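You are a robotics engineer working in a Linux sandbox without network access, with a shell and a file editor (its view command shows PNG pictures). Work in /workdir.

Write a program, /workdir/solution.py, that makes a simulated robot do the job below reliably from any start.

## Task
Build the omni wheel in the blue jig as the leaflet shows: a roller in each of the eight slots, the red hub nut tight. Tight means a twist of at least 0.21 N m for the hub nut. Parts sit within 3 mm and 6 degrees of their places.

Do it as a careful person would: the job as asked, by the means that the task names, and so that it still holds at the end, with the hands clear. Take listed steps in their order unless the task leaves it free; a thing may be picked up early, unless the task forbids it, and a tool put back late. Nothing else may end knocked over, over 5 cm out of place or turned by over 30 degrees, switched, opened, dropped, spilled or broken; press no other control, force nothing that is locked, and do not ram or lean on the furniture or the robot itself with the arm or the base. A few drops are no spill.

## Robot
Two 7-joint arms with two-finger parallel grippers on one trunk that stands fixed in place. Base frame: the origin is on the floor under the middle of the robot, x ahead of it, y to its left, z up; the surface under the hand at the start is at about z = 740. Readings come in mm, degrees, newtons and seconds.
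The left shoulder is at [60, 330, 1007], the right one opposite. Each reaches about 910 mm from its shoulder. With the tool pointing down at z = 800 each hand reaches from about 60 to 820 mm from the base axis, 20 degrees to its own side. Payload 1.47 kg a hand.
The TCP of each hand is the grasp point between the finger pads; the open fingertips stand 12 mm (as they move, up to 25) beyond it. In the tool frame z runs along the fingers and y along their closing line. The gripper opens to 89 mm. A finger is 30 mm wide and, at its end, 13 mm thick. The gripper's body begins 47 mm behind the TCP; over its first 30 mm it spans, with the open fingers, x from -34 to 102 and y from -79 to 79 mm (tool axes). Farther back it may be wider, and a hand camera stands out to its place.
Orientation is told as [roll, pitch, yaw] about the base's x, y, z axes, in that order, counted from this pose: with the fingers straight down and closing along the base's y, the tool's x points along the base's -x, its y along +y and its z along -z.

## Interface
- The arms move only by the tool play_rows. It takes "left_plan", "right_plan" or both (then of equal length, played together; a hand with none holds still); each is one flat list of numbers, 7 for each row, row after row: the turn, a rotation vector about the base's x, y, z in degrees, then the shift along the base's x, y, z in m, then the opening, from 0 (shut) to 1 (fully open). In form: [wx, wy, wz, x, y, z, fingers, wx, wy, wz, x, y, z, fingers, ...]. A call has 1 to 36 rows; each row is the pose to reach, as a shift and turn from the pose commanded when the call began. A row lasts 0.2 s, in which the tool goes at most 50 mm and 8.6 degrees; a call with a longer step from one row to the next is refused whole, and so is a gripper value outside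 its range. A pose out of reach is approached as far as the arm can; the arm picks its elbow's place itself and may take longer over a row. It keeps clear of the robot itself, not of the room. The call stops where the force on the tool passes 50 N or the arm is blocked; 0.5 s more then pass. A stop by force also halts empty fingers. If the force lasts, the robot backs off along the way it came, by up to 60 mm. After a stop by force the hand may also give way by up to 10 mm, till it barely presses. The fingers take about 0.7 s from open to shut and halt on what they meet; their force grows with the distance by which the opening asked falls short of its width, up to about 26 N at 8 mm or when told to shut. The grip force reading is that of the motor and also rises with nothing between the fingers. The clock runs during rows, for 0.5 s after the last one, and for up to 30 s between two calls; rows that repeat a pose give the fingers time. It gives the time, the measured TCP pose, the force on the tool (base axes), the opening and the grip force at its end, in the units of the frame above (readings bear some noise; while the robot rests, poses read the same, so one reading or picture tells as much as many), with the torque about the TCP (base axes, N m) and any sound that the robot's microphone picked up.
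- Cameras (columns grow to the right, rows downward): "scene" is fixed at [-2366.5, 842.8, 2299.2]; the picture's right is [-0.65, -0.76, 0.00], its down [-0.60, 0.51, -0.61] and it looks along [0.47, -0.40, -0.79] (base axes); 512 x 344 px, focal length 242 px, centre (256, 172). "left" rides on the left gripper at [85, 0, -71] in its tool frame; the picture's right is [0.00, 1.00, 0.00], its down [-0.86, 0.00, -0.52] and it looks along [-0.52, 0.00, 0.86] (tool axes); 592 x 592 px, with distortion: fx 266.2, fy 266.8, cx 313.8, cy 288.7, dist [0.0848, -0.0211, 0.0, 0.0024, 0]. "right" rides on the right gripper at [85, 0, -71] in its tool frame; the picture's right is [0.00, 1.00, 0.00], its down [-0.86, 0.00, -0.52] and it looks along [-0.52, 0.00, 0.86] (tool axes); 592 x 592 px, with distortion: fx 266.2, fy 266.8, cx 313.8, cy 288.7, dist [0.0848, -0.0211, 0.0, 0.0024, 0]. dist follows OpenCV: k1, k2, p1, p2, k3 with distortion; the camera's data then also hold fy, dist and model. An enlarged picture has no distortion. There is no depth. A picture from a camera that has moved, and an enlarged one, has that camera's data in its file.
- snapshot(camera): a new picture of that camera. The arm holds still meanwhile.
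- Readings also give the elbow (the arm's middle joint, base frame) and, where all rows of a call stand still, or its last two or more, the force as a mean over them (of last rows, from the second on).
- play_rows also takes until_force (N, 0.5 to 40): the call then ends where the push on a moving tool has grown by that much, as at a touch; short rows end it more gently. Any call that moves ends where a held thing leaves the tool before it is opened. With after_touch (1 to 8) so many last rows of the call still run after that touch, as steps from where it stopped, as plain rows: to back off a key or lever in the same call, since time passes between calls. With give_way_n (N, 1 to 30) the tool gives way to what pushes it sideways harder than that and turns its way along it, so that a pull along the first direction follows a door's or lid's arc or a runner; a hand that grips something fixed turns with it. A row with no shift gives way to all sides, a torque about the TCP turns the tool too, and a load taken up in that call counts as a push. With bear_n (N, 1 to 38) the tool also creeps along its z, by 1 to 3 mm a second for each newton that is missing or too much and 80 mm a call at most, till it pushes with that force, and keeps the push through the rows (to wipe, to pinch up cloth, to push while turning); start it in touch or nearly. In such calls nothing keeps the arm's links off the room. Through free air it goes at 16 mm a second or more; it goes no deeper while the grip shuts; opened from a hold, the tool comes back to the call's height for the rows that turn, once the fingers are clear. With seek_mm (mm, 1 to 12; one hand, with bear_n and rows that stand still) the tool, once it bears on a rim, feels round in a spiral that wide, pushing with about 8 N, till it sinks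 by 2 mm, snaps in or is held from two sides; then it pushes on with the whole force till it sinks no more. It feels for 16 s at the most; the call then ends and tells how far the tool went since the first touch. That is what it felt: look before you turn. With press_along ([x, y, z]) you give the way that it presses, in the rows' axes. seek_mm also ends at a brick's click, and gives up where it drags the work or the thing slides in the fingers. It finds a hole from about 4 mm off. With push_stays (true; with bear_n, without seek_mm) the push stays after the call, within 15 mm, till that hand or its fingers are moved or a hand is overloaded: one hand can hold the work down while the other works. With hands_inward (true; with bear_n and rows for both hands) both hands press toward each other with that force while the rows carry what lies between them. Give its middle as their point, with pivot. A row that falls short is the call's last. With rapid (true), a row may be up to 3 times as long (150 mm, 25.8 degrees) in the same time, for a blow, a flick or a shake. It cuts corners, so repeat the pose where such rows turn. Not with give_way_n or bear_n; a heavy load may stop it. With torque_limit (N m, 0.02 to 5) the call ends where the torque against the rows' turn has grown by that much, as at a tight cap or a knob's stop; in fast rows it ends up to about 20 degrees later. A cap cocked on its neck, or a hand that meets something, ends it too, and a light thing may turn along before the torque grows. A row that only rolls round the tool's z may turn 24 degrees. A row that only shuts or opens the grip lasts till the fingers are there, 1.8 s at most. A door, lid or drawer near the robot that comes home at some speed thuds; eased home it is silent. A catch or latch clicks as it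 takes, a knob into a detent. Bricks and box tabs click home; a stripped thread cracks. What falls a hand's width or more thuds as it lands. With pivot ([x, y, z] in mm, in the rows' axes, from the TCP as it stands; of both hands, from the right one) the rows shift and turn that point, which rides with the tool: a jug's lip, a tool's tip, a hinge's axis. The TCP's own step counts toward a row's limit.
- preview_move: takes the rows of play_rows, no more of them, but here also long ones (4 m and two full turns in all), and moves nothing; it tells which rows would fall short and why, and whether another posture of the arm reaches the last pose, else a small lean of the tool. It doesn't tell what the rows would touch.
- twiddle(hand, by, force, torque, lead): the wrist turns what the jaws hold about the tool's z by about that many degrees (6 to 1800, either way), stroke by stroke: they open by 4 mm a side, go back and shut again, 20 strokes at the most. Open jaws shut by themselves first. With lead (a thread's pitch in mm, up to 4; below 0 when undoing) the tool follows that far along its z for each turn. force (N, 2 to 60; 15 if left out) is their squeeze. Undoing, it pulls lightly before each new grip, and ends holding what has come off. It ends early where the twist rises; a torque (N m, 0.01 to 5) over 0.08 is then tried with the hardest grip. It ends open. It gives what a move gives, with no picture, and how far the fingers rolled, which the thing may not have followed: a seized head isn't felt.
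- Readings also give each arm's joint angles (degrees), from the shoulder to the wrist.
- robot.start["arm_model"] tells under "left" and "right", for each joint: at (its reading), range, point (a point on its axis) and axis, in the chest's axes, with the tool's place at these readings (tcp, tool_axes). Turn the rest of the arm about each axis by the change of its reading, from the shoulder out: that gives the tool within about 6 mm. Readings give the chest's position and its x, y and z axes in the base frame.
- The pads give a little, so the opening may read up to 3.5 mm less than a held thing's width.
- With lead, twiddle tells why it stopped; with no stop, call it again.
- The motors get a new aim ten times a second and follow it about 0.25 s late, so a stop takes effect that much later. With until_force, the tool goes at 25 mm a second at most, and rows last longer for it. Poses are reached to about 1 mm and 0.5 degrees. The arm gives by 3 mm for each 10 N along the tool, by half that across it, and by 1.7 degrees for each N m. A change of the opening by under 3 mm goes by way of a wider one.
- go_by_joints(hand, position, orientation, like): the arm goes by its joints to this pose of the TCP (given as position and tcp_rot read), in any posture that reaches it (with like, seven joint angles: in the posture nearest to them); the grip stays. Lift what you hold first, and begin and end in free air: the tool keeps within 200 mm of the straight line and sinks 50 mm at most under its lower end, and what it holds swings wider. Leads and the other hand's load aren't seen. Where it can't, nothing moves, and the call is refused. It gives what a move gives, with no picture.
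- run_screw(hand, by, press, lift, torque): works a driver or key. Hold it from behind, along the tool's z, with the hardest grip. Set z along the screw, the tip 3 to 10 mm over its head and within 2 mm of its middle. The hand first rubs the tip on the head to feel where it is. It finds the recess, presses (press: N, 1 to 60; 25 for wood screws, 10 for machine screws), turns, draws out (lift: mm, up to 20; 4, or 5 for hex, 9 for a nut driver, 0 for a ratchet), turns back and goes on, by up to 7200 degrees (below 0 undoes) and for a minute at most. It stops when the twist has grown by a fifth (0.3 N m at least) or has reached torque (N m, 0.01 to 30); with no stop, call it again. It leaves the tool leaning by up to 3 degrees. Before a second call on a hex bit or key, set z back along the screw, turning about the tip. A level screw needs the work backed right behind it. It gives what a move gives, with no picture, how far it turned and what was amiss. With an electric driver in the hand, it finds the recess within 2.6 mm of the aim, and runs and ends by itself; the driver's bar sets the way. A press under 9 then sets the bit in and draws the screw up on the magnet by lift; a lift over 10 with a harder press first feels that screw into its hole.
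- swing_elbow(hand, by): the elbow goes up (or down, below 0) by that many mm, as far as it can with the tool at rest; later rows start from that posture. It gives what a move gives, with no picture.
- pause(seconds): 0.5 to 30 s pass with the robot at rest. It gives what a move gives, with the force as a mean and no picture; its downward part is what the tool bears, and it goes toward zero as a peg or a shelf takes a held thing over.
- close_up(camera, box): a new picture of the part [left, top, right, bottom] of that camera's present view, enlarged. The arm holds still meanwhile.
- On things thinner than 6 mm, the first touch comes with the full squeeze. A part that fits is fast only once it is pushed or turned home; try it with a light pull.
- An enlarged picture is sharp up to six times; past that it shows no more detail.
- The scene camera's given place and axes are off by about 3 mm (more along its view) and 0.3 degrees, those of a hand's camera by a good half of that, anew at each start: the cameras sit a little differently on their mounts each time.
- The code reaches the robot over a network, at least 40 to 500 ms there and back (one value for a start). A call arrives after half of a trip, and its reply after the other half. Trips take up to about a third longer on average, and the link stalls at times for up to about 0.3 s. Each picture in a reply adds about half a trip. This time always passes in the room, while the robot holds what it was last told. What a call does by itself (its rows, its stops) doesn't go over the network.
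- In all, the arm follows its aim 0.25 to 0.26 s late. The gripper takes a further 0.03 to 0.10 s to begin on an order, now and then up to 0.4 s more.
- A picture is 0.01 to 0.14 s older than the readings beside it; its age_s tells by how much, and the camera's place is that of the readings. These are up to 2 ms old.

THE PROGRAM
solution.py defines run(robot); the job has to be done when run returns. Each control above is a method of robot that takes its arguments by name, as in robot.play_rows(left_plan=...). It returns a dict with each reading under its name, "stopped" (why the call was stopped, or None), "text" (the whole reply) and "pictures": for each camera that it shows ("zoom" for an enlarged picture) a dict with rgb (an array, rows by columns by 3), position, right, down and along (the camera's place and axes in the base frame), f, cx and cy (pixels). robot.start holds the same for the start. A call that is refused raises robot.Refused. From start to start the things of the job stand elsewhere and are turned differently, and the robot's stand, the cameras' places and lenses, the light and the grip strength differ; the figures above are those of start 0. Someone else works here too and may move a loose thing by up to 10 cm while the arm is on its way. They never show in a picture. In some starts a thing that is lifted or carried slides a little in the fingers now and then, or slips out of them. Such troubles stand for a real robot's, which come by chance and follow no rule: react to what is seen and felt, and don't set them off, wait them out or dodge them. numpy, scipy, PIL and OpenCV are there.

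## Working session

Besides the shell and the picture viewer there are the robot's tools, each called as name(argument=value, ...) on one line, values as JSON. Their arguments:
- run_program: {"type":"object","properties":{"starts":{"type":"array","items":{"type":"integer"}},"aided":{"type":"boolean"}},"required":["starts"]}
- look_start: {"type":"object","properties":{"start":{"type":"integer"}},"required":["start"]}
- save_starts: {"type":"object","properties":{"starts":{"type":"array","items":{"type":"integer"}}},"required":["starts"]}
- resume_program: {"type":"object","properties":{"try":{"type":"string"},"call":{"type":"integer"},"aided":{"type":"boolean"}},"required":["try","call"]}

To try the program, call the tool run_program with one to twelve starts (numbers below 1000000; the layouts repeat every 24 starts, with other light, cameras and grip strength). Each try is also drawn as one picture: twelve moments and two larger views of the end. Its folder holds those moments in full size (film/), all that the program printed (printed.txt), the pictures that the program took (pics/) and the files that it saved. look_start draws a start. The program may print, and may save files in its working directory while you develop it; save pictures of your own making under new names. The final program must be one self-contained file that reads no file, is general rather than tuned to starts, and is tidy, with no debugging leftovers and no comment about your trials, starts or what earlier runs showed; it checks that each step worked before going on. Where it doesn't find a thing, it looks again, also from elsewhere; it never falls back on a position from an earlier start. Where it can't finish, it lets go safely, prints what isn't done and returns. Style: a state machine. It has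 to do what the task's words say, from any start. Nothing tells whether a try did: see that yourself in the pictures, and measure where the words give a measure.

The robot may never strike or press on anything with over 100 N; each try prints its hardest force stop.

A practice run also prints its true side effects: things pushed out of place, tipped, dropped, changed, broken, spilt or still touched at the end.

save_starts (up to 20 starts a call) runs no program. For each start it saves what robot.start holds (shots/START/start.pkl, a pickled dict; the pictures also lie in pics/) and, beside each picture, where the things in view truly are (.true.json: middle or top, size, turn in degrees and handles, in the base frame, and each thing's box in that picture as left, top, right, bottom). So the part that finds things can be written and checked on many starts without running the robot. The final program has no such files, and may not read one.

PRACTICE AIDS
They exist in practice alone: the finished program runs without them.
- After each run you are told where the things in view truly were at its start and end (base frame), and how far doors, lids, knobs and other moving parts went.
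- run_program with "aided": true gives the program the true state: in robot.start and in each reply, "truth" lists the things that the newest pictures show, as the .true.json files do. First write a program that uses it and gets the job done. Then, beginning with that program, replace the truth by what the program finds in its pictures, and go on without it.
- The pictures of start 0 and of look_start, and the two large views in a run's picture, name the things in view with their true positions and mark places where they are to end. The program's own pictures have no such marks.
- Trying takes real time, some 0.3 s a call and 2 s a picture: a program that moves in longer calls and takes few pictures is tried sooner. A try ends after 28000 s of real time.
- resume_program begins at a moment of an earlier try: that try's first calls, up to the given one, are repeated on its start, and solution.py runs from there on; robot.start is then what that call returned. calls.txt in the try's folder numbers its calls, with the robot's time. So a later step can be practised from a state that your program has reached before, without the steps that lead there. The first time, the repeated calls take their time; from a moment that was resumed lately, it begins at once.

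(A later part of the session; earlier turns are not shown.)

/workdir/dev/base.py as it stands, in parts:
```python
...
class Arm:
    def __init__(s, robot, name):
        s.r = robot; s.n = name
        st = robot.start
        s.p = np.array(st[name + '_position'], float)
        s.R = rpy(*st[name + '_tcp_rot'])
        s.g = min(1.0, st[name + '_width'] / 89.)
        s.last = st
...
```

View /tmp/m.png

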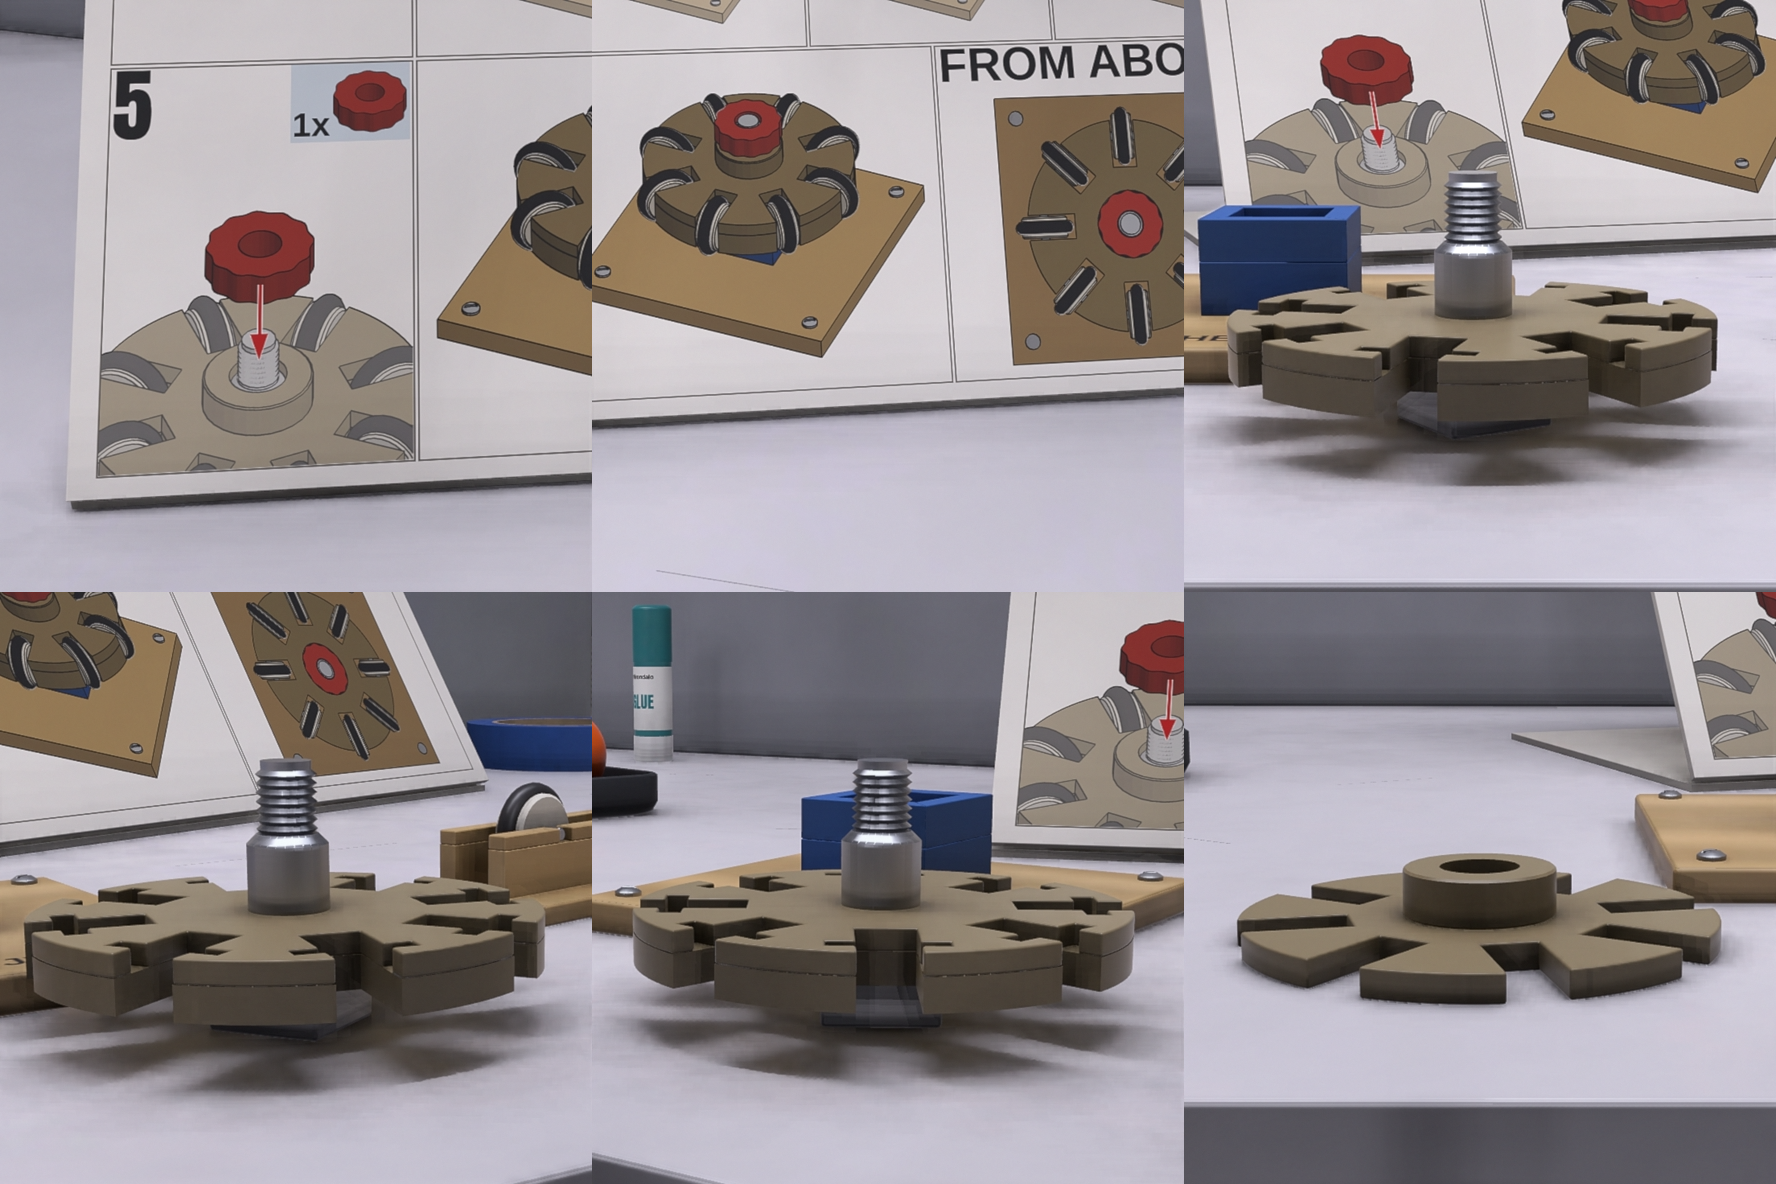

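View /tmp/m2.png

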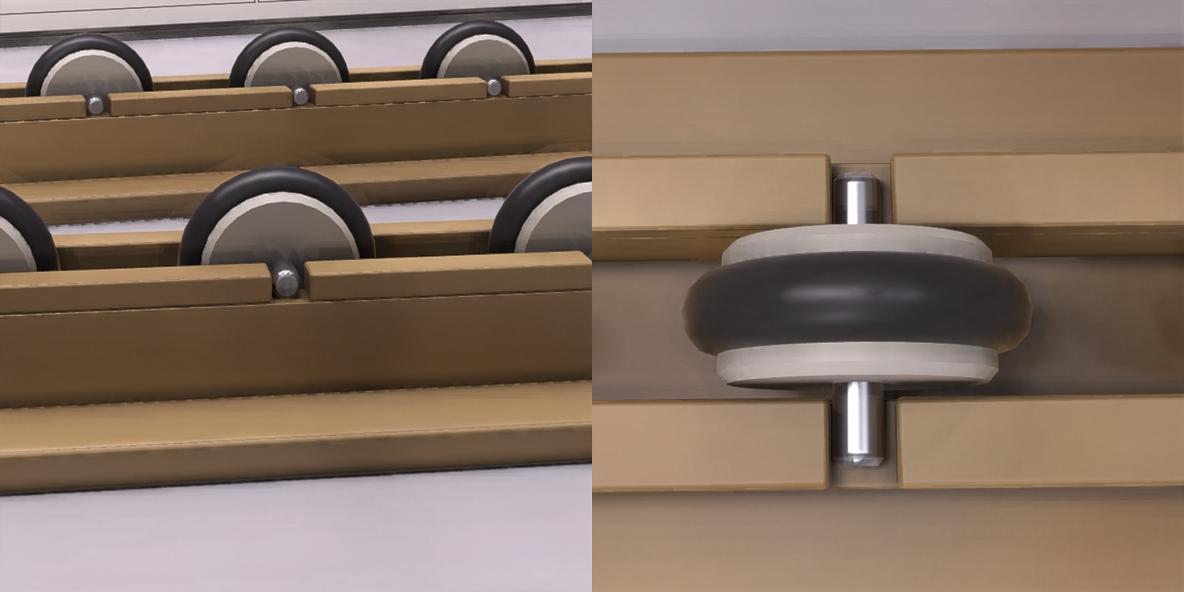

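```bash
cd /workdir; cat > dev/geo.py <<'E'
import json, numpy as np, cv2
from PIL import Image
def load(path):
    p=json.load(open(path.replace('.png','.json')))
    p={k:(np.array(v,float) if isinstance(v,list) else v) for k,v in p.items()}
    p['rgb']=np.array(Image.open(path).convert('RGB'))
    return p
def project(pic,P):
    d=np.asarray(P,float)-pic['position']
    z=d@pic['along']; x=d@pic['right']/z; y=d@pic['down']/z
    if pic.get('dist') is not None:
        k1,k2,p1,p2,k3=pic['dist']; r2=x*x+y*y; g=1+r2*(k1+r2*(k2+r2*k3))
        x,y=x*g+2*p1*x*y+p2*(r2+2*x*x), y*g+p1*(r2+2*y*y)+2*p2*x*y
    return np.stack([pic['cx']+pic['f']*x, pic['cy']+pic.get('fy',pic['f'])*y],-1)
def ray(pic,uv):
    u,v=uv
    x=(u-pic['cx'])/pic['f']; y=(v-pic['cy'])/pic.get('fy',pic['f'])
    if pic.get('dist') is not None:
        x,y=cv2.undistortPoints(np.array([[[x,y]]],float),np.eye(3),pic['dist'])[0,0]
    d=pic['along']+x*pic['right']+y*pic['down']
    return d/np.linalg.norm(d)
def onz(pic,uv,z):
    d=ray(pic,uv); return pic['position']+d*(z-pic['position'][2])/d[2]
def plane(pic,c,ex,ey,half,res,grid=5):
    n=int(2*half*res); t=(np.arange(n)+.5)/res-half
    P=np.array(c,float)+t[None,:,None]*np.array(ex,float)+t[:,None,None]*np.array(ey,float)
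    uv=project(pic,P).astype(np.float32)
    im=cv2.remap(pic['rgb'],uv[...,0],uv[...,1],cv2.INTER_CUBIC)
    if grid:
        o=im.copy()
        for k in np.arange(-(half//grid)*grid,half,grid):
            q=int(round((k+half)*res)); col=(255,0,0) if k==0 else (0,255,0) if k%(2*grid)==0 else (0,255,255)
            cv2.line(o,(q,0),(q,n),col,1); cv2.line(o,(0,q),(n,q),col,1)
        im=cv2.addWeighted(im,.75,o,.25,0)
    return im
def top(pic,c,half,res,yaw=0,grid=5):
    a=np.radians(yaw)
    return plane(pic,c,[np.cos(a),np.sin(a),0],[np.sin(a),-np.cos(a),0],half,res,grid)
def side(pic,c,half,res,grid=5):
    d=np.array(c)-pic['position']; d[2]=0; d/=np.linalg.norm(d)
    return plane(pic,c,[d[1],-d[0],0],[0,0,-1],half,res,grid)
def save(ims,out='/tmp/m.png',cols=3):
    h=max(i.shape[0] for i in ims); w=max(i.shape[1] for i in ims)
    cols=min(cols,len(ims)); rows=(len(ims)+cols-1)//cols
    M=np.zeros((h*rows,w*cols,3),np.uint8)
    for k,i in enumerate(ims):
        if i.ndim==2: i=np.dstack([i]*3)
        M[k//cols*h:k//cols*h+i.shape[0],k%cols*w:k%cols*w+i.shape[1]]=i
    Image.fromarray(M).save(out)
E
cat > /tmp/a.py <<'E'
import sys; sys.path.insert(0,'/workdir/dev')
from geo import *
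A='runs/003_start0/pics/';B='runs/004_start0/pics/'
save([side(load(B+'027_zoom.png'),[581,-4,770],55,7), top(load(A+'015_zoom.png'),[581,-4,764],55,7,-58),
 top(load(A+'021_zoom.png'),[581,156,746],55,7,59), side(load(B+'033_zoom.png'),[581,156,750],55,7)],cols=2)
E
python3 /tmp/a.py
```

```text
(no output)
```

View /tmp/m.png

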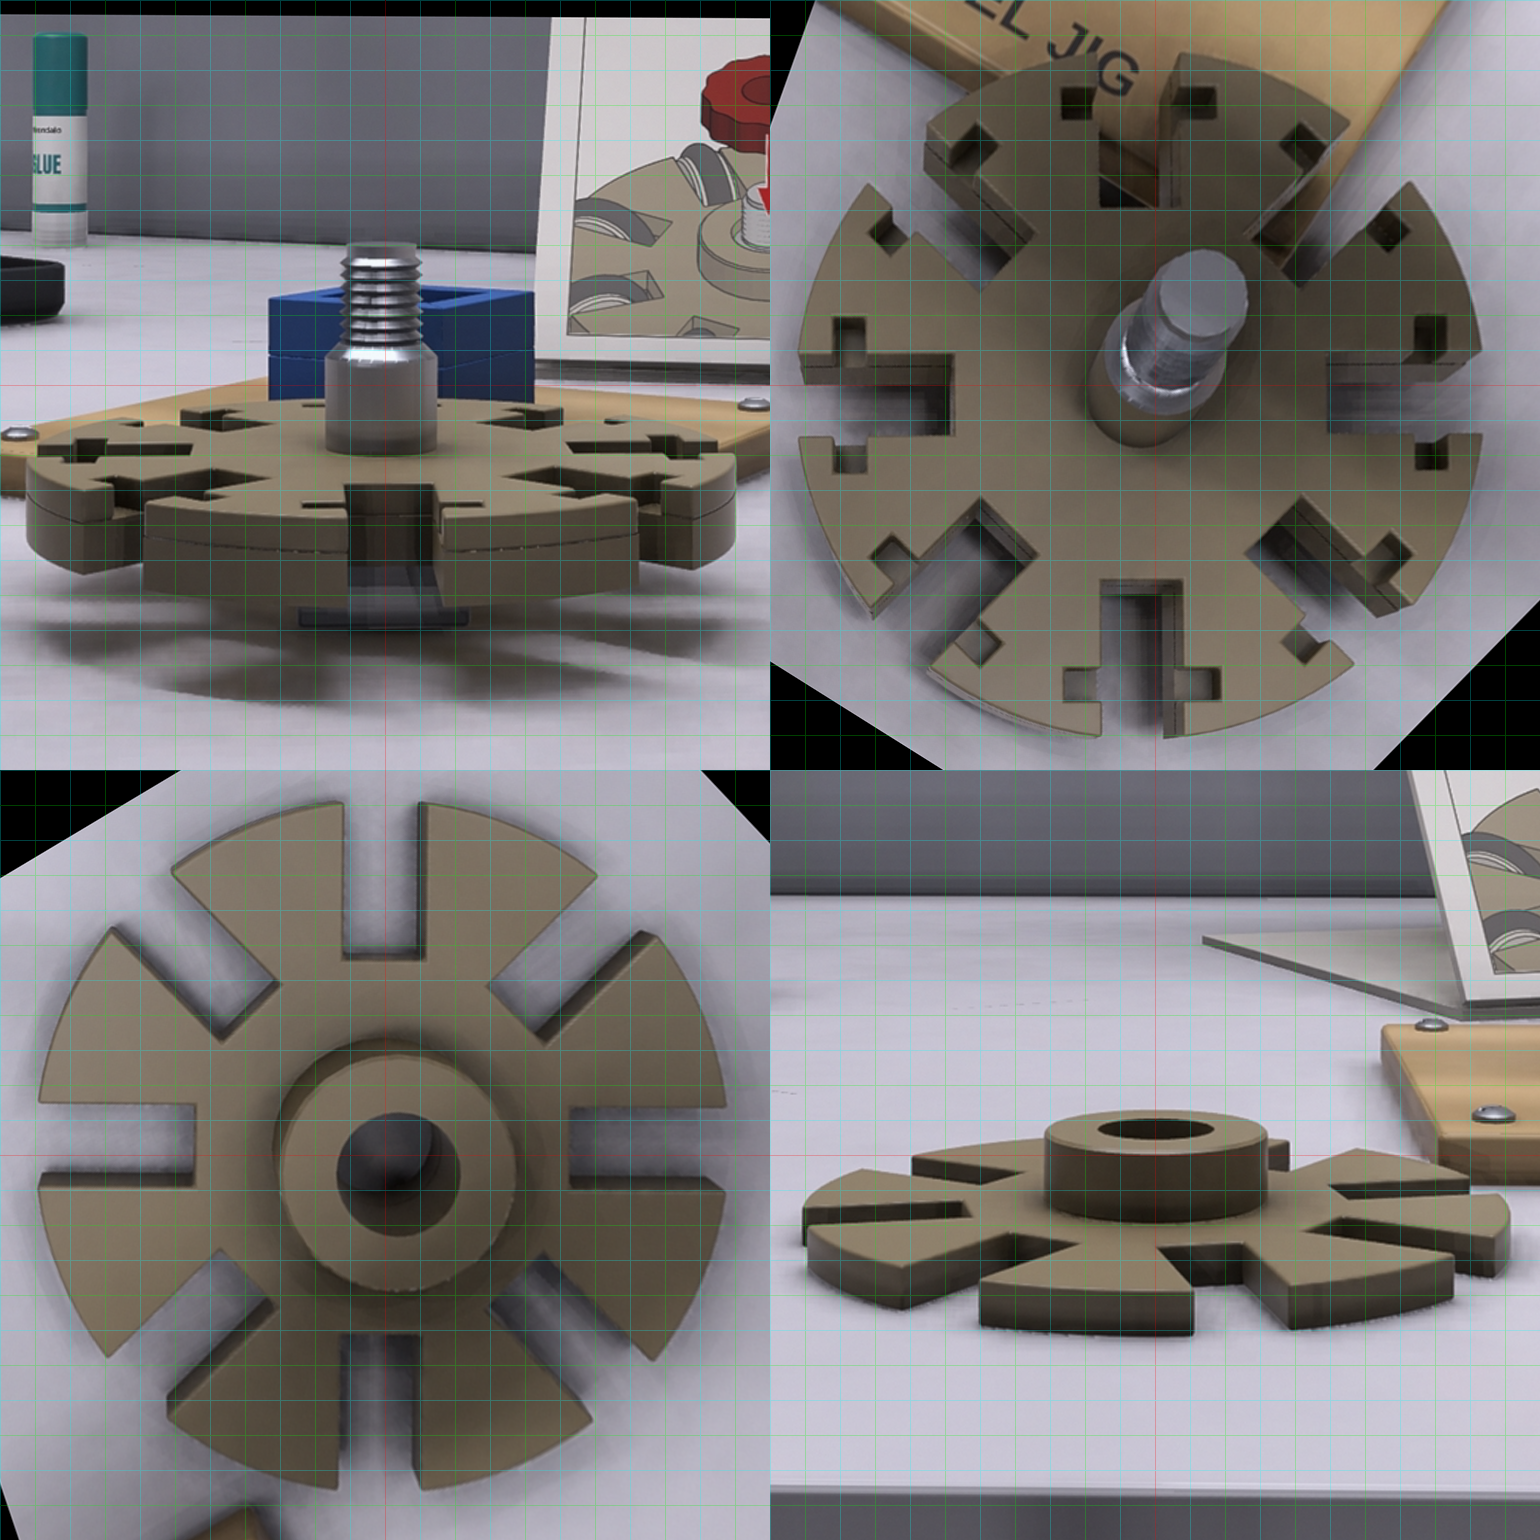

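```bash
cd /workdir; cat > /tmp/a.py <<'E'
import sys; sys.path.insert(0,'/workdir/dev')
from geo import *
A='runs/003_start0/pics/';B='runs/004_start0/pics/'
def tri(obs):
    M=np.zeros((3,3));b=np.zeros(3)
    for p,uv in obs:
        d=ray(p,uv);Q=np.eye(3)-np.outer(d,d);M+=Q;b+=Q@p['position']
    X=np.linalg.solve(M,b); return X.round(1),[np.round(project(p,X)-uv,1) for p,uv in obs]
j=load(A+'033_zoom.png'); s=load(B+'016_zoom.png')
# jig top near-left corner seen in the side view (picture was shown rotated)
print(tri([(j,(983-592,754-592)),(s,(591-(1199-1184),591-221))]))
print(tri([(j,(770-592,754-592)),(s,(591-(1347-1184),591-221))]))
print(tri([(j,(1081-592,1017-592)),(load(A+'014_left.png'),(413,407))]))
c=onz(j,(286,260),775);print(c)
save([top(j,[c[0],c[1],775],30,10), top(load(A+'027_zoom.png'),[717,331,753],30,10), top(load(B+'045_zoom.png'),[544,-167,762],25,12,7), side(load(B+'040_zoom.png'),[544,-167,760],25,12)],cols=2)
E
python3 /tmp/a.py
```

```text
(array([660.9,  69. , 771.3]), [array([-2.6,  0.4]), array([1.7, 0.1])])
(array([660.8,  31.1, 771.2]), [array([-1.6,  0.3]), array([ 1. , -0.2])])
(array([737.6,  96.6, 741.9]), [array([-31.3,   5.7]), array([ 9.7, -0.5])])
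[677.68223426  50.59520975 775.        ]
```

View /tmp/m.png

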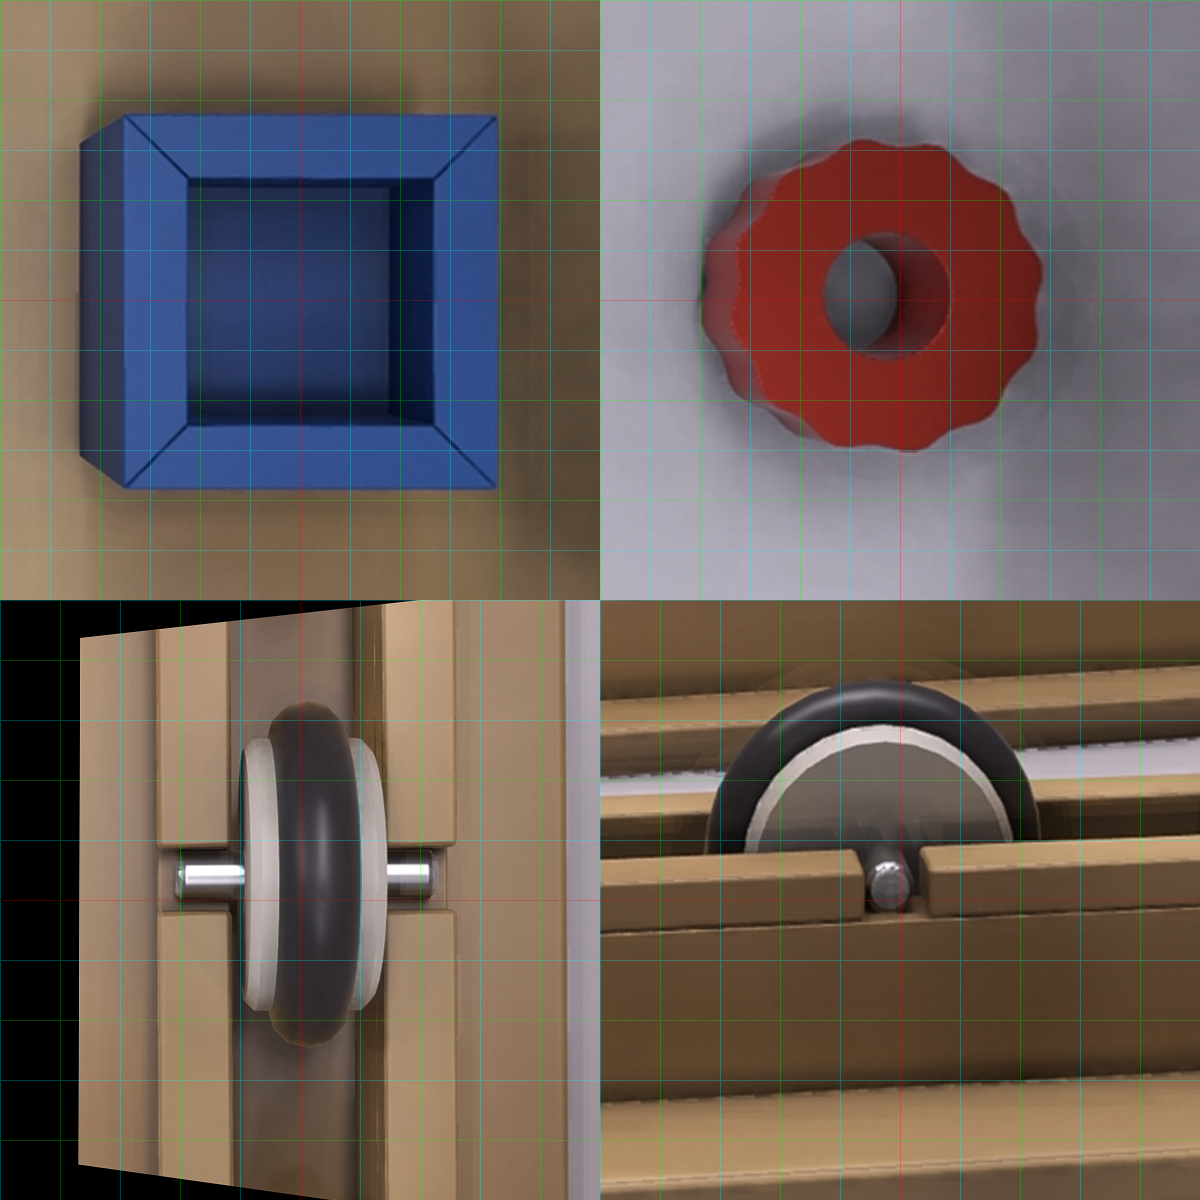

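```bash
cd /workdir; cat > /tmp/a.py <<'E'
import sys,pickle; sys.path.insert(0,'/workdir/dev')
from geo import *
SL=np.array([60,330]);SR=np.array([60,-330])
def d(p): return f"({p[0]:.0f},{p[1]:.0f}) L{np.linalg.norm(p[:2]-SL):.0f} R{np.linalg.norm(p[:2]-SR):.0f}"
for s in range(24):
    st=pickle.load(open(f'shots/{s}/start.pkl','rb'))
    T={}
    for c in ['left','right','scene']:
        for t in json.load(open(f'shots/{s}/pics/000_{c}.true.json'))['things']:
            T[(t['name'],tuple(t['centre']))]=t
    best=None
    for c in ['left','right']:
        p=st['pictures'][c]; im=p['rgb'].astype(int)
        m=((im[...,2]>im[...,0]*1.7)&(im[...,2]>55)).astype(np.uint8)
        n,l,S,C=cv2.connectedComponentsWithStats(m)
        for k in range(1,n):
            P=onz(p,C[k],765)
            if S[k,4]>40 and 500<P[0]<850 and abs(P[1])<400:
                ys,xs=np.nonzero(l==k); Q=np.array([onz(p,uv,765) for uv in zip(xs[::3],ys[::3])])
                a=cv2.contourArea(cv2.convexHull(Q[:,:2].astype(np.float32)))
                if best is None or a>best[0]: best=(a,P)
    out=f"{s:2d} jig {d(best[1]) if best else None}"
    for n in ['lower spoke plate','upper spoke plate','hub nut']:
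        out+=' | '+n[:3]+' '+' '.join(d(np.array(k[1])) for k in T if k[0]==n)
    R=np.array([k[1] for k in T if k[0]=='wheel roller'])
    out+=f" | rol maxR {np.linalg.norm(R[:,:2]-SR,axis=1).max():.0f} y {R[:,1].min():.0f}..{R[:,1].max():.0f} yaw {sorted(set(t['yaw'] for k,t in T.items() if k[0]=='wheel roller'))}"
    print(out)
E
python3 /tmp/a.py
```

```text
 0 jig (674,50) L675 R722 | low (581,-4) L619 R615 | upp (581,156) L549 R712 | hub (717,331) L657 R932 | rol maxR 640 y -255..-123 yaw [7.0, 13.0]
 1 jig (678,-102) L754 R659 | low (592,6) L623 R629 | upp (632,226) L581 R798 | hub (740,43) L738 R776 | rol maxR 651 y -409..-275 yaw [-17.0, -11.0]
 2 jig (677,1) L699 R700 | low (569,221) L521 R750 | upp (551,35) L573 R612 | hub (742,308) L682 R934 | rol maxR 691 y -276..-113 yaw [9.0, 14.0]
 3 jig (680,-152) L785 R645 | low (638,-67) L701 R635 | upp (802,-72) L844 R786 | hub  | rol maxR 711 y -487..-271 yaw [-16.0, 3.0]
 4 jig (673,15) L689 R703 | low (552,-59) L627 R562 | upp (617,130) L592 R722 | hub  | rol maxR 722 y -302..-98 yaw [-4.0, 0.0]
 5 jig (678,-54) L728 R677 | low (579,19) L605 R625 | upp (618,206) L572 R774 | hub (613,327) L553 R859 | rol maxR 667 y -354..-133 yaw [-29.0, -2.0]
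 6 jig (681,-52) L729 R680 | low (604,-56) L667 R609 | upp (651,181) L609 R781 | hub (804,24) L804 R824 | rol maxR 724 y -374..-149 yaw [-4.0, 24.0]
 7 jig (676,-100) L751 R657 | low (590,-54) L654 R598 | upp (593,113) L575 R693 | hub (722,192) L676 R843 | rol maxR 754 y -392..-192 yaw [-24.0, 4.0]
 8 jig (676,-52) L725 R676 | low (594,0) L628 R628 | upp (580,192) L538 R737 | hub (835,277) L777 R984 | rol maxR 709 y -332..-200 yaw [-23.0, 7.0]
 9 jig (674,51) L675 R722 | low (764,253) L708 R914 | upp (560,98) L551 R658 | hub (706,151) L670 R805 | rol maxR 776 y -261..-86 yaw [-30.0, 16.0]
10 jig (676,-154) L783 R641 | low (562,-58) L634 R571 | upp (716,-6) L737 R732 | hub (738,123) L709 R815 | rol maxR 737 y -455..-289 yaw [-28.0, -26.0]
11 jig (680,-148) L783 R646 | low (591,125) L569 R699 | upp (777,9) L786 R793 | hub (570,-127) L685 R549 | rol maxR 649 y -377..-208 yaw [-18.0, 1.0]
12 jig (675,13) L692 R705 | low (583,310) L523 R827 | upp (562,106) L550 R665 | hub  | rol maxR 723 y -320..-61 yaw [-15.0, 27.0]
13 jig (673,-50) L721 R674 | low (617,91) L606 R698 | upp (583,272) L526 R797 | hub (743,263) L686 R905 | rol maxR 659 y -352..-175 yaw [-8.0, 0.0]
14 jig (677,-96) L750 R660 | low (600,-126) L707 R577 | upp (719,71) L708 R771 | hub (556,204) L512 R729 | rol maxR 733 y -374..-214 yaw [3.0, 17.0]
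15 jig (674,-99) L749 R656 | low (591,-22) L637 R614 | upp (641,267) L584 R833 | hub (652,132) L624 R751 | rol maxR 694 y -332..-198 yaw [-6.0, -4.0]
16 jig (680,3) L701 R704 | low (802,-38) L828 R797 | upp (616,214) L568 R778 | hub (602,339) L542 R861 | rol maxR 680 y -315..-158 yaw [-7.0, 5.0]
17 jig (677,-2) L700 R698 | low (590,159) L557 R721 | upp (802,163) L761 R891 | hub (570,254) L516 R775 | rol maxR 716 y -346..-194 yaw [-15.0, 6.0]
18 jig (675,-102) L751 R656 | low (564,114) L548 R672 | upp (705,93) L687 R771 | hub (571,320) L511 R827 | rol maxR 744 y -412..-205 yaw [-27.0, -20.0]
19 jig (674,150) L639 R779 | low (740,254) L684 R896 | upp (657,494) L619 R1018 | hub (582,216) L534 R755 | rol maxR 738 y -135..84 yaw [-36.0, 16.0]
20 jig (672,49) L674 R720 | low (616,200) L571 R768 | upp (783,199) L735 R896 | hub (645,343) L585 R892 | rol maxR 686 y -282..-123 yaw [-3.0, 11.0]
21 jig (675,-103) L752 R656 | low (812,-38) L837 R807 | upp (598,29) L616 R647 | hub (706,207) L658 R840 | rol maxR 725 y -344..-140 yaw [3.0, 26.0]
22 jig (682,-97) L755 R664 | low (790,-109) L852 R763 | upp (761,76) L746 R810 | hub (588,173) L551 R729 | rol maxR 721 y -445..-246 yaw [-20.0, 1.0]
23 jig (681,-98) L754 R663 | low (597,-11) L636 R625 | upp (797,-105) L856 R771 | hub (780,86) L760 R832 | rol maxR 726 y -381..-172 yaw [10.0, 35.0]
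```

```bash
cd /workdir; cat > dev/base.py <<'E'
import numpy as np, cv2, pickle
from scipy.spatial.transform import Rotation as Rot

def rpy(r, p, y):
    return Rot.from_euler('xyz', [r, p, y], degrees=True)

class Arm:
    def __init__(s, robot, name):
        s.r = robot; s.n = name
        s.upd(robot.start)
        s.g = min(1.0, s.w / 88.5)
    def upd(s, o):
        s.p = np.array(o[s.n + '_position'], float); s.R = rpy(*o[s.n + '_tcp_rot']); s.w = o[s.n + '_width']; s.last = o
    def rows(s, p, R, g, step=45., astep=8.):
        d = np.array(p, float) - s.p
        w = (R * s.R.inv()).as_rotvec(degrees=True)
        n = int(max(1, np.ceil(np.linalg.norm(d) / step), np.ceil(np.linalg.norm(w) / astep)))
        return [list(w * k / n) + list(d * k / n / 1000) + [g] for k in range(1, n + 1)]
    def go(s, p=None, R=None, g=None, step=45., astep=8., hold=0, quiet=False, **kw):
        p = s.p if p is None else np.array(p, float); R = s.R if R is None else R; g = s.g if g is None else g
        rows = s.rows(p, R, g, step, astep)
        rows += [rows[-1]] * hold
        assert len(rows) <= 36, len(rows)
        o = s.r.play_rows(**{s.n + '_plan': [float(v) for r in rows for v in r]}, **kw)
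        s.g = g; s.upd(o)
        e = s.p - p
        if not quiet: print(s.n[0], 'go', np.round(p, 1), 'err', e.round(1), (s.R * R.inv()).as_rotvec(degrees=True).round(1), 'F', o[s.n + '_contact_force'], 'w', o[s.n + '_width'], o[s.n + '_finger_force'], o['stopped'], 't', o['time'], extra(o))
        return o
    def fine(s, p, R, n=2):
        for k in range(n): s.go(p, R)

def extra(o):
    keys = ('time', 'left_', 'right_', 'chest', 'left joints', 'right joints')
    return [l for l in o['text'].split('\n') if not l.startswith(keys)]

CAM = np.array([-85., 0, 71])
ALONG = np.array([0.517, 0, -0.856])
def look(target, R, dist):
    return np.array(target) - R.apply(ALONG) * dist - R.apply(CAM)

def zoom(robot, A, P, half):
    d = A.R.inv().apply(np.array(P) - A.p) - CAM
    z = d @ ALONG; u = 313.8 + 266.2 * d[1] / z; v = 288.7 + 266.8 * (d @ [0.856, 0, 0.517]) / z
    h = max(50, half * 266 / z)
    return robot.close_up(camera=A.n, box=[int(u - h), int(v - h), int(u + h), int(v + h)])
E
cat dev/base.py > solution.py; cat >> solution.py <<'E'

def run(robot):
    L = Arm(robot, 'left'); Rr = Arm(robot, 'right')
    I = rpy(0, 0, 0)
    Rr.go([450, -450, 1050], I)
    # reach
    for tgt in ([820, 330, 800], [820, 50, 800]):
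        L.go([600, tgt[1], 900], I)
        rows = L.rows(tgt, I, 1, step=10)
        o = robot.preview_move(left_plan=[float(v) for r in rows for v in r]); print(o.keys(), extra(o))
    # fine positioning
    for P in ([560, 280, 850], [740, 200, 850], [700, 50, 850]):
        L.go(P, I)
        for k in range(3): L.go(P, I)
        o = robot.pause(seconds=2); L.upd(o); print('pause', L.p - P, extra(o))
        for d in ([.3, 0, 0], [.6, 0, 0], [.3, .3, 0], [0, .6, 0], [0, 0, .5], [0, 0, 0]):
            L.go(np.array(P) + d, I)
    # fingertips
    L.go([560, 300, 850], I)
    for g in (1, .75, .5, .4, .3, .2, .12, 0):
        L.go([560, 300, 772], I, g, hold=3, quiet=True)
        o = L.go([560, 300, 742], I, step=2, until_force=3); print('   touch', g, L.p, L.w)
        L.go([560, 300, 775], I, quiet=True)
    # calibration views
    L.go([560, 200, 900], I, 1)
    J = [680, 50, 772]
    log = []
    for r, p, y, d in ((0,0,0,150),(0,0,0,220),(0,0,60,160),(0,0,120,160),(0,0,180,160),(0,0,240,160),(0,0,120,220),(0,-20,0,170),(15,0,0,170),(-15,0,0,170)):
        R = rpy(r, p, y)
        L.go(look(J, R, d), R, hold=2)
        o = zoom(robot, L, J, 32)
        log.append({k: v for k, v in o.items() if k != 'truth'})
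    L.go([560, 200, 950], I, 1)
    pickle.dump(log, open('cal.pkl', 'wb'))
E
```

```text
(no output)
```

run_program(starts=[0])

```text
start 0: the program ran to its end; ended at 111 s after 85 calls; force stops 0; side effects: none; picture: runs/005_start0/film.png
truly, at the start (base frame, mm): lower spoke plate middle [581.0, -4.0, 766.0], turned -58.0 degrees; upper spoke plate middle [581.0, 156.0, 748.0], turned 59.0 degrees; wheel roller middle [538.0, -123.0, 761.0], turned 7.0 degrees; wheel roller middle [544.0, -167.0, 761.0], turned 7.0 degrees; wheel roller middle [549.0, -211.0, 761.0], turned 7.0 degrees; wheel roller middle [555.0, -254.0, 761.0], turned 7.0 degrees; wheel roller middle [666.0, -126.0, 761.0], turned 13.0 degrees; wheel roller middle [676.0, -169.0, 761.0], turned 13.0 degrees; wheel roller middle [686.0, -212.0, 761.0], turned 13.0 degrees; wheel roller middle [696.0, -255.0, 761.0], turned 13.0 degrees; hub nut middle [717.0, 331.0, 746.0], turned -79.0 degrees; roller rack middle [546.0, -189.0, 751.0], turned -83.0 degrees; roller rack middle [681.0, -191.0, 751.0], turned -77.0 degrees; leaflet middle [968.0, -79.0, 873.0], turned -70.0 degrees
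truly, at the end (base frame, mm): lower spoke plate middle [581.0, -4.0, 766.0], turned -58.0 degrees; upper spoke plate middle [581.0, 156.0, 748.0], turned 59.0 degrees; wheel roller middle [538.0, -123.0, 761.0], turned 7.0 degrees; wheel roller middle [544.0, -167.0, 761.0], turned 7.0 degrees; wheel roller middle [549.0, -211.0, 761.0], turned 7.0 degrees; wheel roller middle [555.0, -254.0, 761.0], turned 7.0 degrees; wheel roller middle [666.0, -126.0, 761.0], turned 13.0 degrees; wheel roller middle [676.0, -169.0, 761.0], turned 13.0 degrees; wheel roller middle [686.0, -212.0, 761.0], turned 13.0 degrees; wheel roller middle [696.0, -255.0, 761.0], turned 13.0 degrees; hub nut middle [717.0, 331.0, 746.0], turned -79.0 degrees; orange ball middle [835.0, 312.0, 765.0], turned 157.0 degrees; ball dish middle [835.0, 312.0, 749.0], turned -107.0 degrees; roller rack middle [546.0, -189.0, 751.0], turned -83.0 degrees
; the commanded pose now lies on the row's line, as far along as the tool got t 71.4 ["stopped in row 5 (left hand): the force on the tool changed by as much as was asked; the commanded pose now lies on the row's line, as far along as the tool got"]
   touch 0.2 [560.1 300.4 765.4] 18.1
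l go [560. 300. 742.] err [-0.1  0.8 23.1] [-0.2  0.1  0.2] F [-0.1, -0.2, 1.1] w 10.7 0.0 stopped in row 5 (left hand): the force on the tool changed by as much as was asked; the commanded pose now lies on the row's line, as far along as the tool got t 75.3 ["stopped in row 5 (left hand): the force on the tool changed by as much as was asked; the commanded pose now lies on the row's line, as far along as the tool got"]
   touch 0.12 [559.9 300.8 765.1] 10.7
l go [560. 300. 742.] err [ 0.2  0.1 22.5] [ 0.2 -0.3  0.2] F [-0.6, -0.4, 1.1] w 0.1 21.3 stopped in row 6 (left hand): the force on the tool changed by as much as was asked; the commanded pose now lies on the row's line, as far along as the tool got t 79.2 ["stopped in row 6 (left hand): the force on the tool changed by as much as was asked; the commanded pose now lies on the row's line, as far along as the tool got"]
   touch 0 [560.2 300.1 764.5] 0.1
l go [560. 200. 900.] err [-0.2  0.   0. ] [-0.1 -0.1 -0. ] F [-0.3, 0.4, -0.9] w 89.2 0.2 None t 81.4 []
l go [687.4  50.  829.4] err [0.1 0.1 0.5] [-0.2 -0.1 -0. ] F [-0.5, 0.3, 0.8] w 89.2 0.0 None t 83.6 []
l go [651.3  50.  889.3] err [-0.6  0.1 -0.7] [ 0.1  0.1 -0. ] F [0.0, 0.0, 0.7] w 89.2 0.1 None t 85.2 []
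l go [681.1  52.  838. ] err [-0.2 -0.3  0. ] [0.  0.1 0.1] F [-0.5, 0.0, 1.7] w 89.2 0.1 None t 87.9 []
l go [678.9  52.  838. ] err [ 0.4 -0.2  0.2] [ 0.2  0.  -0. ] F [0.1, 0.2, -0.1] w 89.2 0.1 None t 90.7 []
l go [677.7  50.  838. ] err [-0.2  0.6  0.1] [-0.2 -0.2 -0.2] F [0.2, -0.5, 0.1] w 89.2 0.0 None t 93.5 []
l go [678.9  48.  838. ] err [ 0.5 -0.  -0.4] [-0.   0.1  0.1] F [-0.5, 0.3, -0.5] w 89.2 0.0 None t 96.2 []
l go [694.4  25.1 889.3] err [-0.5 -0.3 -0. ] [ 0.1 -0.2  0.1] F [-0.7, 0.2, -0.3] w 89.2 0.1 None t 100.6 []
l go [651.8  50.  841. ] err [ 0.3 -0.2 -0. ] [0.1 0.1 0. ] F [0.2, -0.1, 0.4] w 89.2 0.0 None t 105.0 []
l go [677.1  30.7 844. ] err [ 0.4 -0.   0.3] [-0.1  0.   0. ] F [0.5, -0.6, -0.3] w 89.2 0.1 None t 107.0 []
l go [677.1  69.3 844. ] err [-0.8  0.3  0.2] [ 0.2  0.1 -0.1] F [0.4, -0.4, -0.7] w 89.2 0.1 None t 109.0 []
l go [560. 200. 950.] err [-0.7 -0.2 -0.3] [-0.1 -0.3  0.1] F [0.4, -0.8, 0.2] w 89.2 0.0 None t 110.9 []
```

```bash
cd /workdir; sed -e 's/; the commanded pose now.*//' runs/005_start0/printed.txt | cut -c1-330 | head -58 | awk 'NR<8 || !/go \[560. 300. 742/' | sed -e 's/ F \[.*\] w/ w/'
```

```text
r go [ 450. -450. 1050.] err [-0.5  0.6 -0.2] [ 0.  -0.3  0. ] w 88.8 0.1 None t 1.8 []
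l go [600. 330. 900.] err [ 0.2 -0.3 -0.5] [0. 0. 0.] w 89.1 0.0 None t 4.7 []
dict_keys(['stopped', 'text', 'left hand would fall short', 'pictures']) ['left hand would fall short: row 22, 23, 24, 25 (row 22: joint 7 at its end (1 is at the shoulder); short by 13.0 mm and 0.0 degrees; no clear posture reaches the last pose from here; it does with the tool turned by [0.0, -30.0, 0.0] degrees about the base
l go [600.  50. 900.] err [-0.1 -0.2  0.2] [0.1 0.  0.1] w 89.1 0.0 None t 6.8 []
dict_keys(['stopped', 'text', 'left hand would fall short', 'pictures']) ['left hand would fall short: row 15, 16, 17, 18, 19, 20, 21, 22, 23, 24, 25 (row 15: the arm is stretched; short by 10.0 mm and 0.0 degrees; no clear posture reaches the last pose from here)']
l go [560. 280. 850.] err [-1.4  1.3  2. ] [0. 0. 0.] w 89.1 0.0 None t 8.8 []
l go [560. 280. 850.] err [ 0.7  0.3 -1.6] [0. 0. 0.] w 89.1 0.1 None t 10.4 []
l go [560. 280. 850.] err [-0.1 -0.3  0.5] [0. 0. 0.] w 89.1 0.1 None t 11.2 []
l go [560. 280. 850.] err [-0.2 -0.4 -0.7] [0. 0. 0.] w 89.1 0.2 None t 12.0 []
pause [-0.1 -0.4 -0.6] []
l go [560.3 280.  850. ] err [0.1 0.3 0.3] [0. 0. 0.] w 89.1 0.0 None t 15.4 []
l go [560.6 280.  850. ] err [ 0.6 -0.2  0.1] [ 0.   0.  -0.1] w 89.1 0.0 None t 16.3 []
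l go [560.3 280.3 850. ] err [-0.2  0.6  0.3] [0. 0. 0.] w 89.1 0.1 None t 17.1 []
l go [560.  280.6 850. ] err [-0.5 -0.6 -1. ] [0. 0. 0.] w 89.1 0.1 None t 17.9 []
l go [560.  280.  850.5] err [1.3 0.1 0.1] [ 0.   0.  -0.1] w 89.1 0.1 None t 18.7 []
l go [560. 280. 850.] err [-0.2 -0.2  0.6] [0. 0. 0.] w 89.1 0.1 None t 19.5 []
l go [740. 200. 850.] err [-1.1  0.6 -0.5] [0.  0.1 0. ] w 89.1 0.2 None t 21.1 []
l go [740. 200. 850.] err [ 0.  -0.5 -0.4] [0. 0. 0.] w 89.1 0.0 None t 21.9 []
l go [740. 200. 850.] err [ 0.1 -0.3 -0.1] [0. 0. 0.] w 89.1 0.0 None t 22.7 []
l go [740. 200. 850.] err [0.6 0.4 0.8] [0. 0. 0.] w 89.1 0.1 None t 23.5 []
pause [0.3 0.2 0.4] []
l go [740.3 200.  850. ] err [0.  0.2 0.4] [0. 0. 0.] w 89.1 0.0 None t 26.9 []
l go [740.6 200.  850. ] err [-0.2  0.1 -0.6] [0. 0. 0.] w 89.1 0.0 None t 27.8 []
l go [740.3 200.3 850. ] err [ 0.2 -0.2  0.3] [0. 0. 0.] w 89.1 0.1 None t 28.6 []
l go [740.  200.6 850. ] err [ 0.5 -0.4  0.2] [0. 0. 0.] w 89.1 0.1 None t 29.4 []
l go [740.  200.  850.5] err [-0.4  0.8 -0.1] [0. 0. 0.] w 89.1 0.0 None t 30.2 []
l go [740. 200. 850.] err [-0.6 -0.7 -0.7] [ 0.   0.1 -0.1] w 89.1 0.1 None t 31.0 []
l go [700.  50. 850.] err [1.7 0.8 0.5] [0. 0. 0.] w 89.1 0.2 None t 33.1 []
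l go [700.  50. 850.] err [-0.4 -0.6 -0.1] [ 0.   0.  -0.1] w 89.1 0.1 None t 34.7 []
l go [700.  50. 850.] err [0.6 0.4 0.1] [0.  0.  0.4] w 89.1 0.1 None t 35.5 []
l go [700.  50. 850.] err [-0.9  0.4  0.3] [ 0.   0.  -0.1] w 89.1 0.1 None t 36.3 []
pause [-0.9  0.3  0.2] []
l go [700.3  50.  850. ] err [-0.4 -0.5  0. ] [ 0.   0.  -0.1] w 89.1 0.0 None t 39.7 []
l go [700.6  50.  850. ] err [0.  0.6 0. ] [ 0.   0.  -0.1] w 89.1 0.1 None t 40.5 []
l go [700.3  50.3 850. ] err [0.3 0.2 0. ] [ 0.   0.  -0.1] w 89.1 0.0 None t 41.4 []
l go [700.   50.6 850. ] err [-0.2 -1.1  0.1] [0.  0.  0.4] w 89.1 0.1 None t 42.2 []
l go [700.   50.  850.5] err [ 0.6  0.3 -0.3] [ 0.   0.  -0.1] w 89.1 0.0 None t 43.0 []
l go [700.  50. 850.] err [-0.2 -0.7  0.1] [ 0.   0.  -0.1] w 89.1 0.1 None t 43.8 []
l go [560. 300. 850.] err [-0.4 -0.8  0.8] [-0.2 -0.3 -0.2] w 89.1 0.1 None t 45.8 []
   touch 1 [560.4 300.1 752.3] 89.1
   touch 0.75 [561.  299.4 759.7] 66.8
   touch 0.5 [560.7 299.6 763.7] 44.1
   touch 0.4 [560.4 300.1 764.6] 36.1
   touch 0.3 [560.  300.1 765.2] 26.9
   touch 0.2 [560.1 300.4 765.4] 18.1
   touch 0.12 [559.9 300.8 765.1] 10.7
   touch 0 [560.2 300.1 764.5] 0.1
l go [560. 200. 900.] err [-0.2  0.   0. ] [-0.1 -0.1 -0. ] w 89.2 0.2 None t 81.4 []
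l go [687.4  50.  829.4] err [0.1 0.1 0.5] [-0.2 -0.1 -0. ] w 89.2 0.0 None t 83.6 []
l go [651.3  50.  889.3] err [-0.6  0.1 -0.7] [ 0.1  0.1 -0. ] w 89.2 0.1 None t 85.2 []
```

```bash
cd /workdir; grep -m2 -A0 "fall short:" runs/005_start0/printed.txt | cut -c300-700; cat > /tmp/a.py <<'E'
import sys,pickle; sys.path.insert(0,'/workdir/dev')
from geo import *
from scipy.optimize import least_squares
from scipy.spatial.transform import Rotation as Rot
from scipy.ndimage import gaussian_filter1d
log=pickle.load(open('runs/005_start0/cal.pkl','rb'))
pics=[o['pictures']['zoom'] for o in log]
for o in log:
    p=o['pictures']['zoom']; R=Rot.from_euler('xyz',o['left_tcp_rot'],degrees=True)
    print(R.inv().apply(p['position']-o['left_position']).round(2), R.inv().apply(p['along']).round(4), R.inv().apply(p['right']).round(4),p['f'],p['cx'],p['cy'])
def sq(h):
    t=np.linspace(-.8,.8,16)*h; P=[];T=[]
    for k in range(4):
        R=Rot.from_euler('z',90*k,degrees=True)
        P.append(R.apply(np.c_[np.full(16,h),t,0*t]));T.append(R.apply(np.tile([0,1,0],(16,1))))
    return np.vstack(P),np.vstack(T)
def model(q):
    a,b=sq(q[4]/2),sq(q[5]/2); R=Rot.from_euler('z',q[3],degrees=True)
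    return R.apply(np.vstack([a[0],b[0]]))+q[:3],R.apply(np.vstack([a[1],b[1]]))
def adj(p,c,dt=(0,0,0)):
    A=np.c_[p['right'],p['down'],p['along']]; B=A@Rot.from_rotvec(c[3:6],degrees=True).as_matrix()
    return dict(p,position=p['position']+A@c[:3]+dt,right=B[:,0],down=B[:,1],along=B[:,2],cx=p['cx']+c[6],cy=p['cy']+c[6])
def meas(p,P,T,reach):
    uv=project(p,P); t=project(p,P+T*.1)-uv; t/=np.linalg.norm(t,axis=1)[:,None]; n=np.c_[t[:,1],-t[:,0]]
    s=np.arange(-reach,reach+.1,.5)
    im=p['rgb'].astype(np.float32)
    prof=0
    for k in (-2,0,2):
        g=(uv[:,None]+s[None,:,None]*n[:,None]+k*t[:,None]).astype(np.float32)
        prof=prof+cv2.remap(im,g[...,0],g[...,1],cv2.INTER_LINEAR)/3
    G=np.linalg.norm(gaussian_filter1d(prof,2,axis=1,order=1),axis=2)
    i=np.clip(G.argmax(1),1,len(s)-2); r=np.arange(len(i))
    a,b,c=G[r,i-1],G[r,i],G[r,i+1]
    o=s[i]+.5*np.clip(.5*(a-c)/np.minimum(a-2*b+c,-1e-6),-1,1)
    return uv+o[:,None]*n,n
q=np.array([680,50,772,0,38,25.]);c=np.zeros(7)
for reach in (22,15,8,5):
    M=[meas(adj(p,c),*model(q),reach) for p in pics]
    def res(x):
        P=model(x[:6])[0]
        return np.concatenate([((project(adj(p,x[6:13]),P)-m)*n).sum(1) for p,(m,n) in zip(pics,M)]+[x[6:9]/2*.5,x[9:12]/.2*.5,[x[12]*100]])
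    r=least_squares(res,np.r_[q,c],loss='cauchy',f_scale=max(1.5,reach/4)); q,c=r.x[:6],r.x[6:]
    print(q.round(2),c.round(2),np.median(abs(r.fun)))
for p,(m,n) in zip(pics,M):
    P=model(q)[0]
    r=least_squares(lambda d:((project(adj(p,c,d),P)-m)*n).sum(1),np.zeros(3),loss='cauchy')
    print(np.array([p['right'],p['down'],p['along']]).dot(r.x).round(2),np.median(abs(r.fun)).round(2))
E
python3 /tmp/a.py
```

```text
.0, 0.0] degrees about the base axes)']

Traceback (most recent call last):
  File "/tmp/a.py", line 9, in <module>
    p=o['pictures']['zoom']; R=Rot.from_euler('xyz',o['left_tcp_rot'],degrees=True)
                                                    ~^^^^^^^^^^^^^^^^
KeyError: 'left_tcp_rot'
```

```bash
cd /workdir; python3 - <<'E'
import re
s=open('/tmp/a.py').read()
s=s.replace("""for o in log:
    p=o['pictures']['zoom']; R=Rot.from_euler('xyz',o['left_tcp_rot'],degrees=True)
    print(R.inv().apply(p['position']-o['left_position']).round(2), R.inv().apply(p['along']).round(4), R.inv().apply(p['right']).round(4),p['f'],p['cx'],p['cy'])
""","print(log[0].keys(),log[0]['text'],[(p['position'],p['f'],p['cx'],p['cy']) for p in pics[:3]])\n")
open('/tmp/a.py','w').write(s)
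E
python3 /tmp/a.py
```

```text
dict_keys(['stopped', 'text', '5.26 times; it has an f, cx and cy of its own', 'pictures']) 5.26 times; it has an f, cx and cy of its own [(array([602.5,  50.7, 899.7]), 1400.0, 297.8, 302.3), (array([566. ,  50.5, 959. ]), 1581.1, 300.9, 294.2), (array([638.6, -21.3, 908. ]), 1491.9, 300.6, 294.3)]
[6.8021e+02 5.0500e+01 7.7290e+02 7.0000e-02 3.8190e+01 2.5240e+01] [-0.03  0.01 -0.48 -0.22  0.09 -0.06 -0.  ] 0.6253346012198142
[6.8021e+02 5.0500e+01 7.7291e+02 5.0000e-02 3.8170e+01 2.5230e+01] [-0.01  0.   -0.42 -0.22  0.09 -0.05 -0.  ] 0.6198295021294895
[6.8020e+02 5.0500e+01 7.7292e+02 1.0000e-02 3.8120e+01 2.5190e+01] [ 0.02 -0.   -0.18 -0.22  0.08 -0.02 -0.  ] 0.620149841048302
[ 6.8019e+02  5.0500e+01  7.7292e+02 -2.0000e-02  3.8110e+01  2.5180e+01] [ 0.03 -0.02 -0.16 -0.23  0.08  0.01 -0.  ] 0.6061129530484333
[0.14 0.07 0.28] 0.21
[-0.01  0.08  0.01] 0.14
[-0.14 -0.05 -0.01] 0.48
[-0.03 -0.15 -0.21] 0.46
[0.   0.12 0.42] 0.37
[-0.23  0.12 -0.41] 0.38
[ 0.   -0.07 -0.66] 0.31
[0.03 0.04 0.06] 0.14
[ 0.01 -0.06 -0.15] 0.37
[ 0.04 -0.06  0.11] 0.45
```

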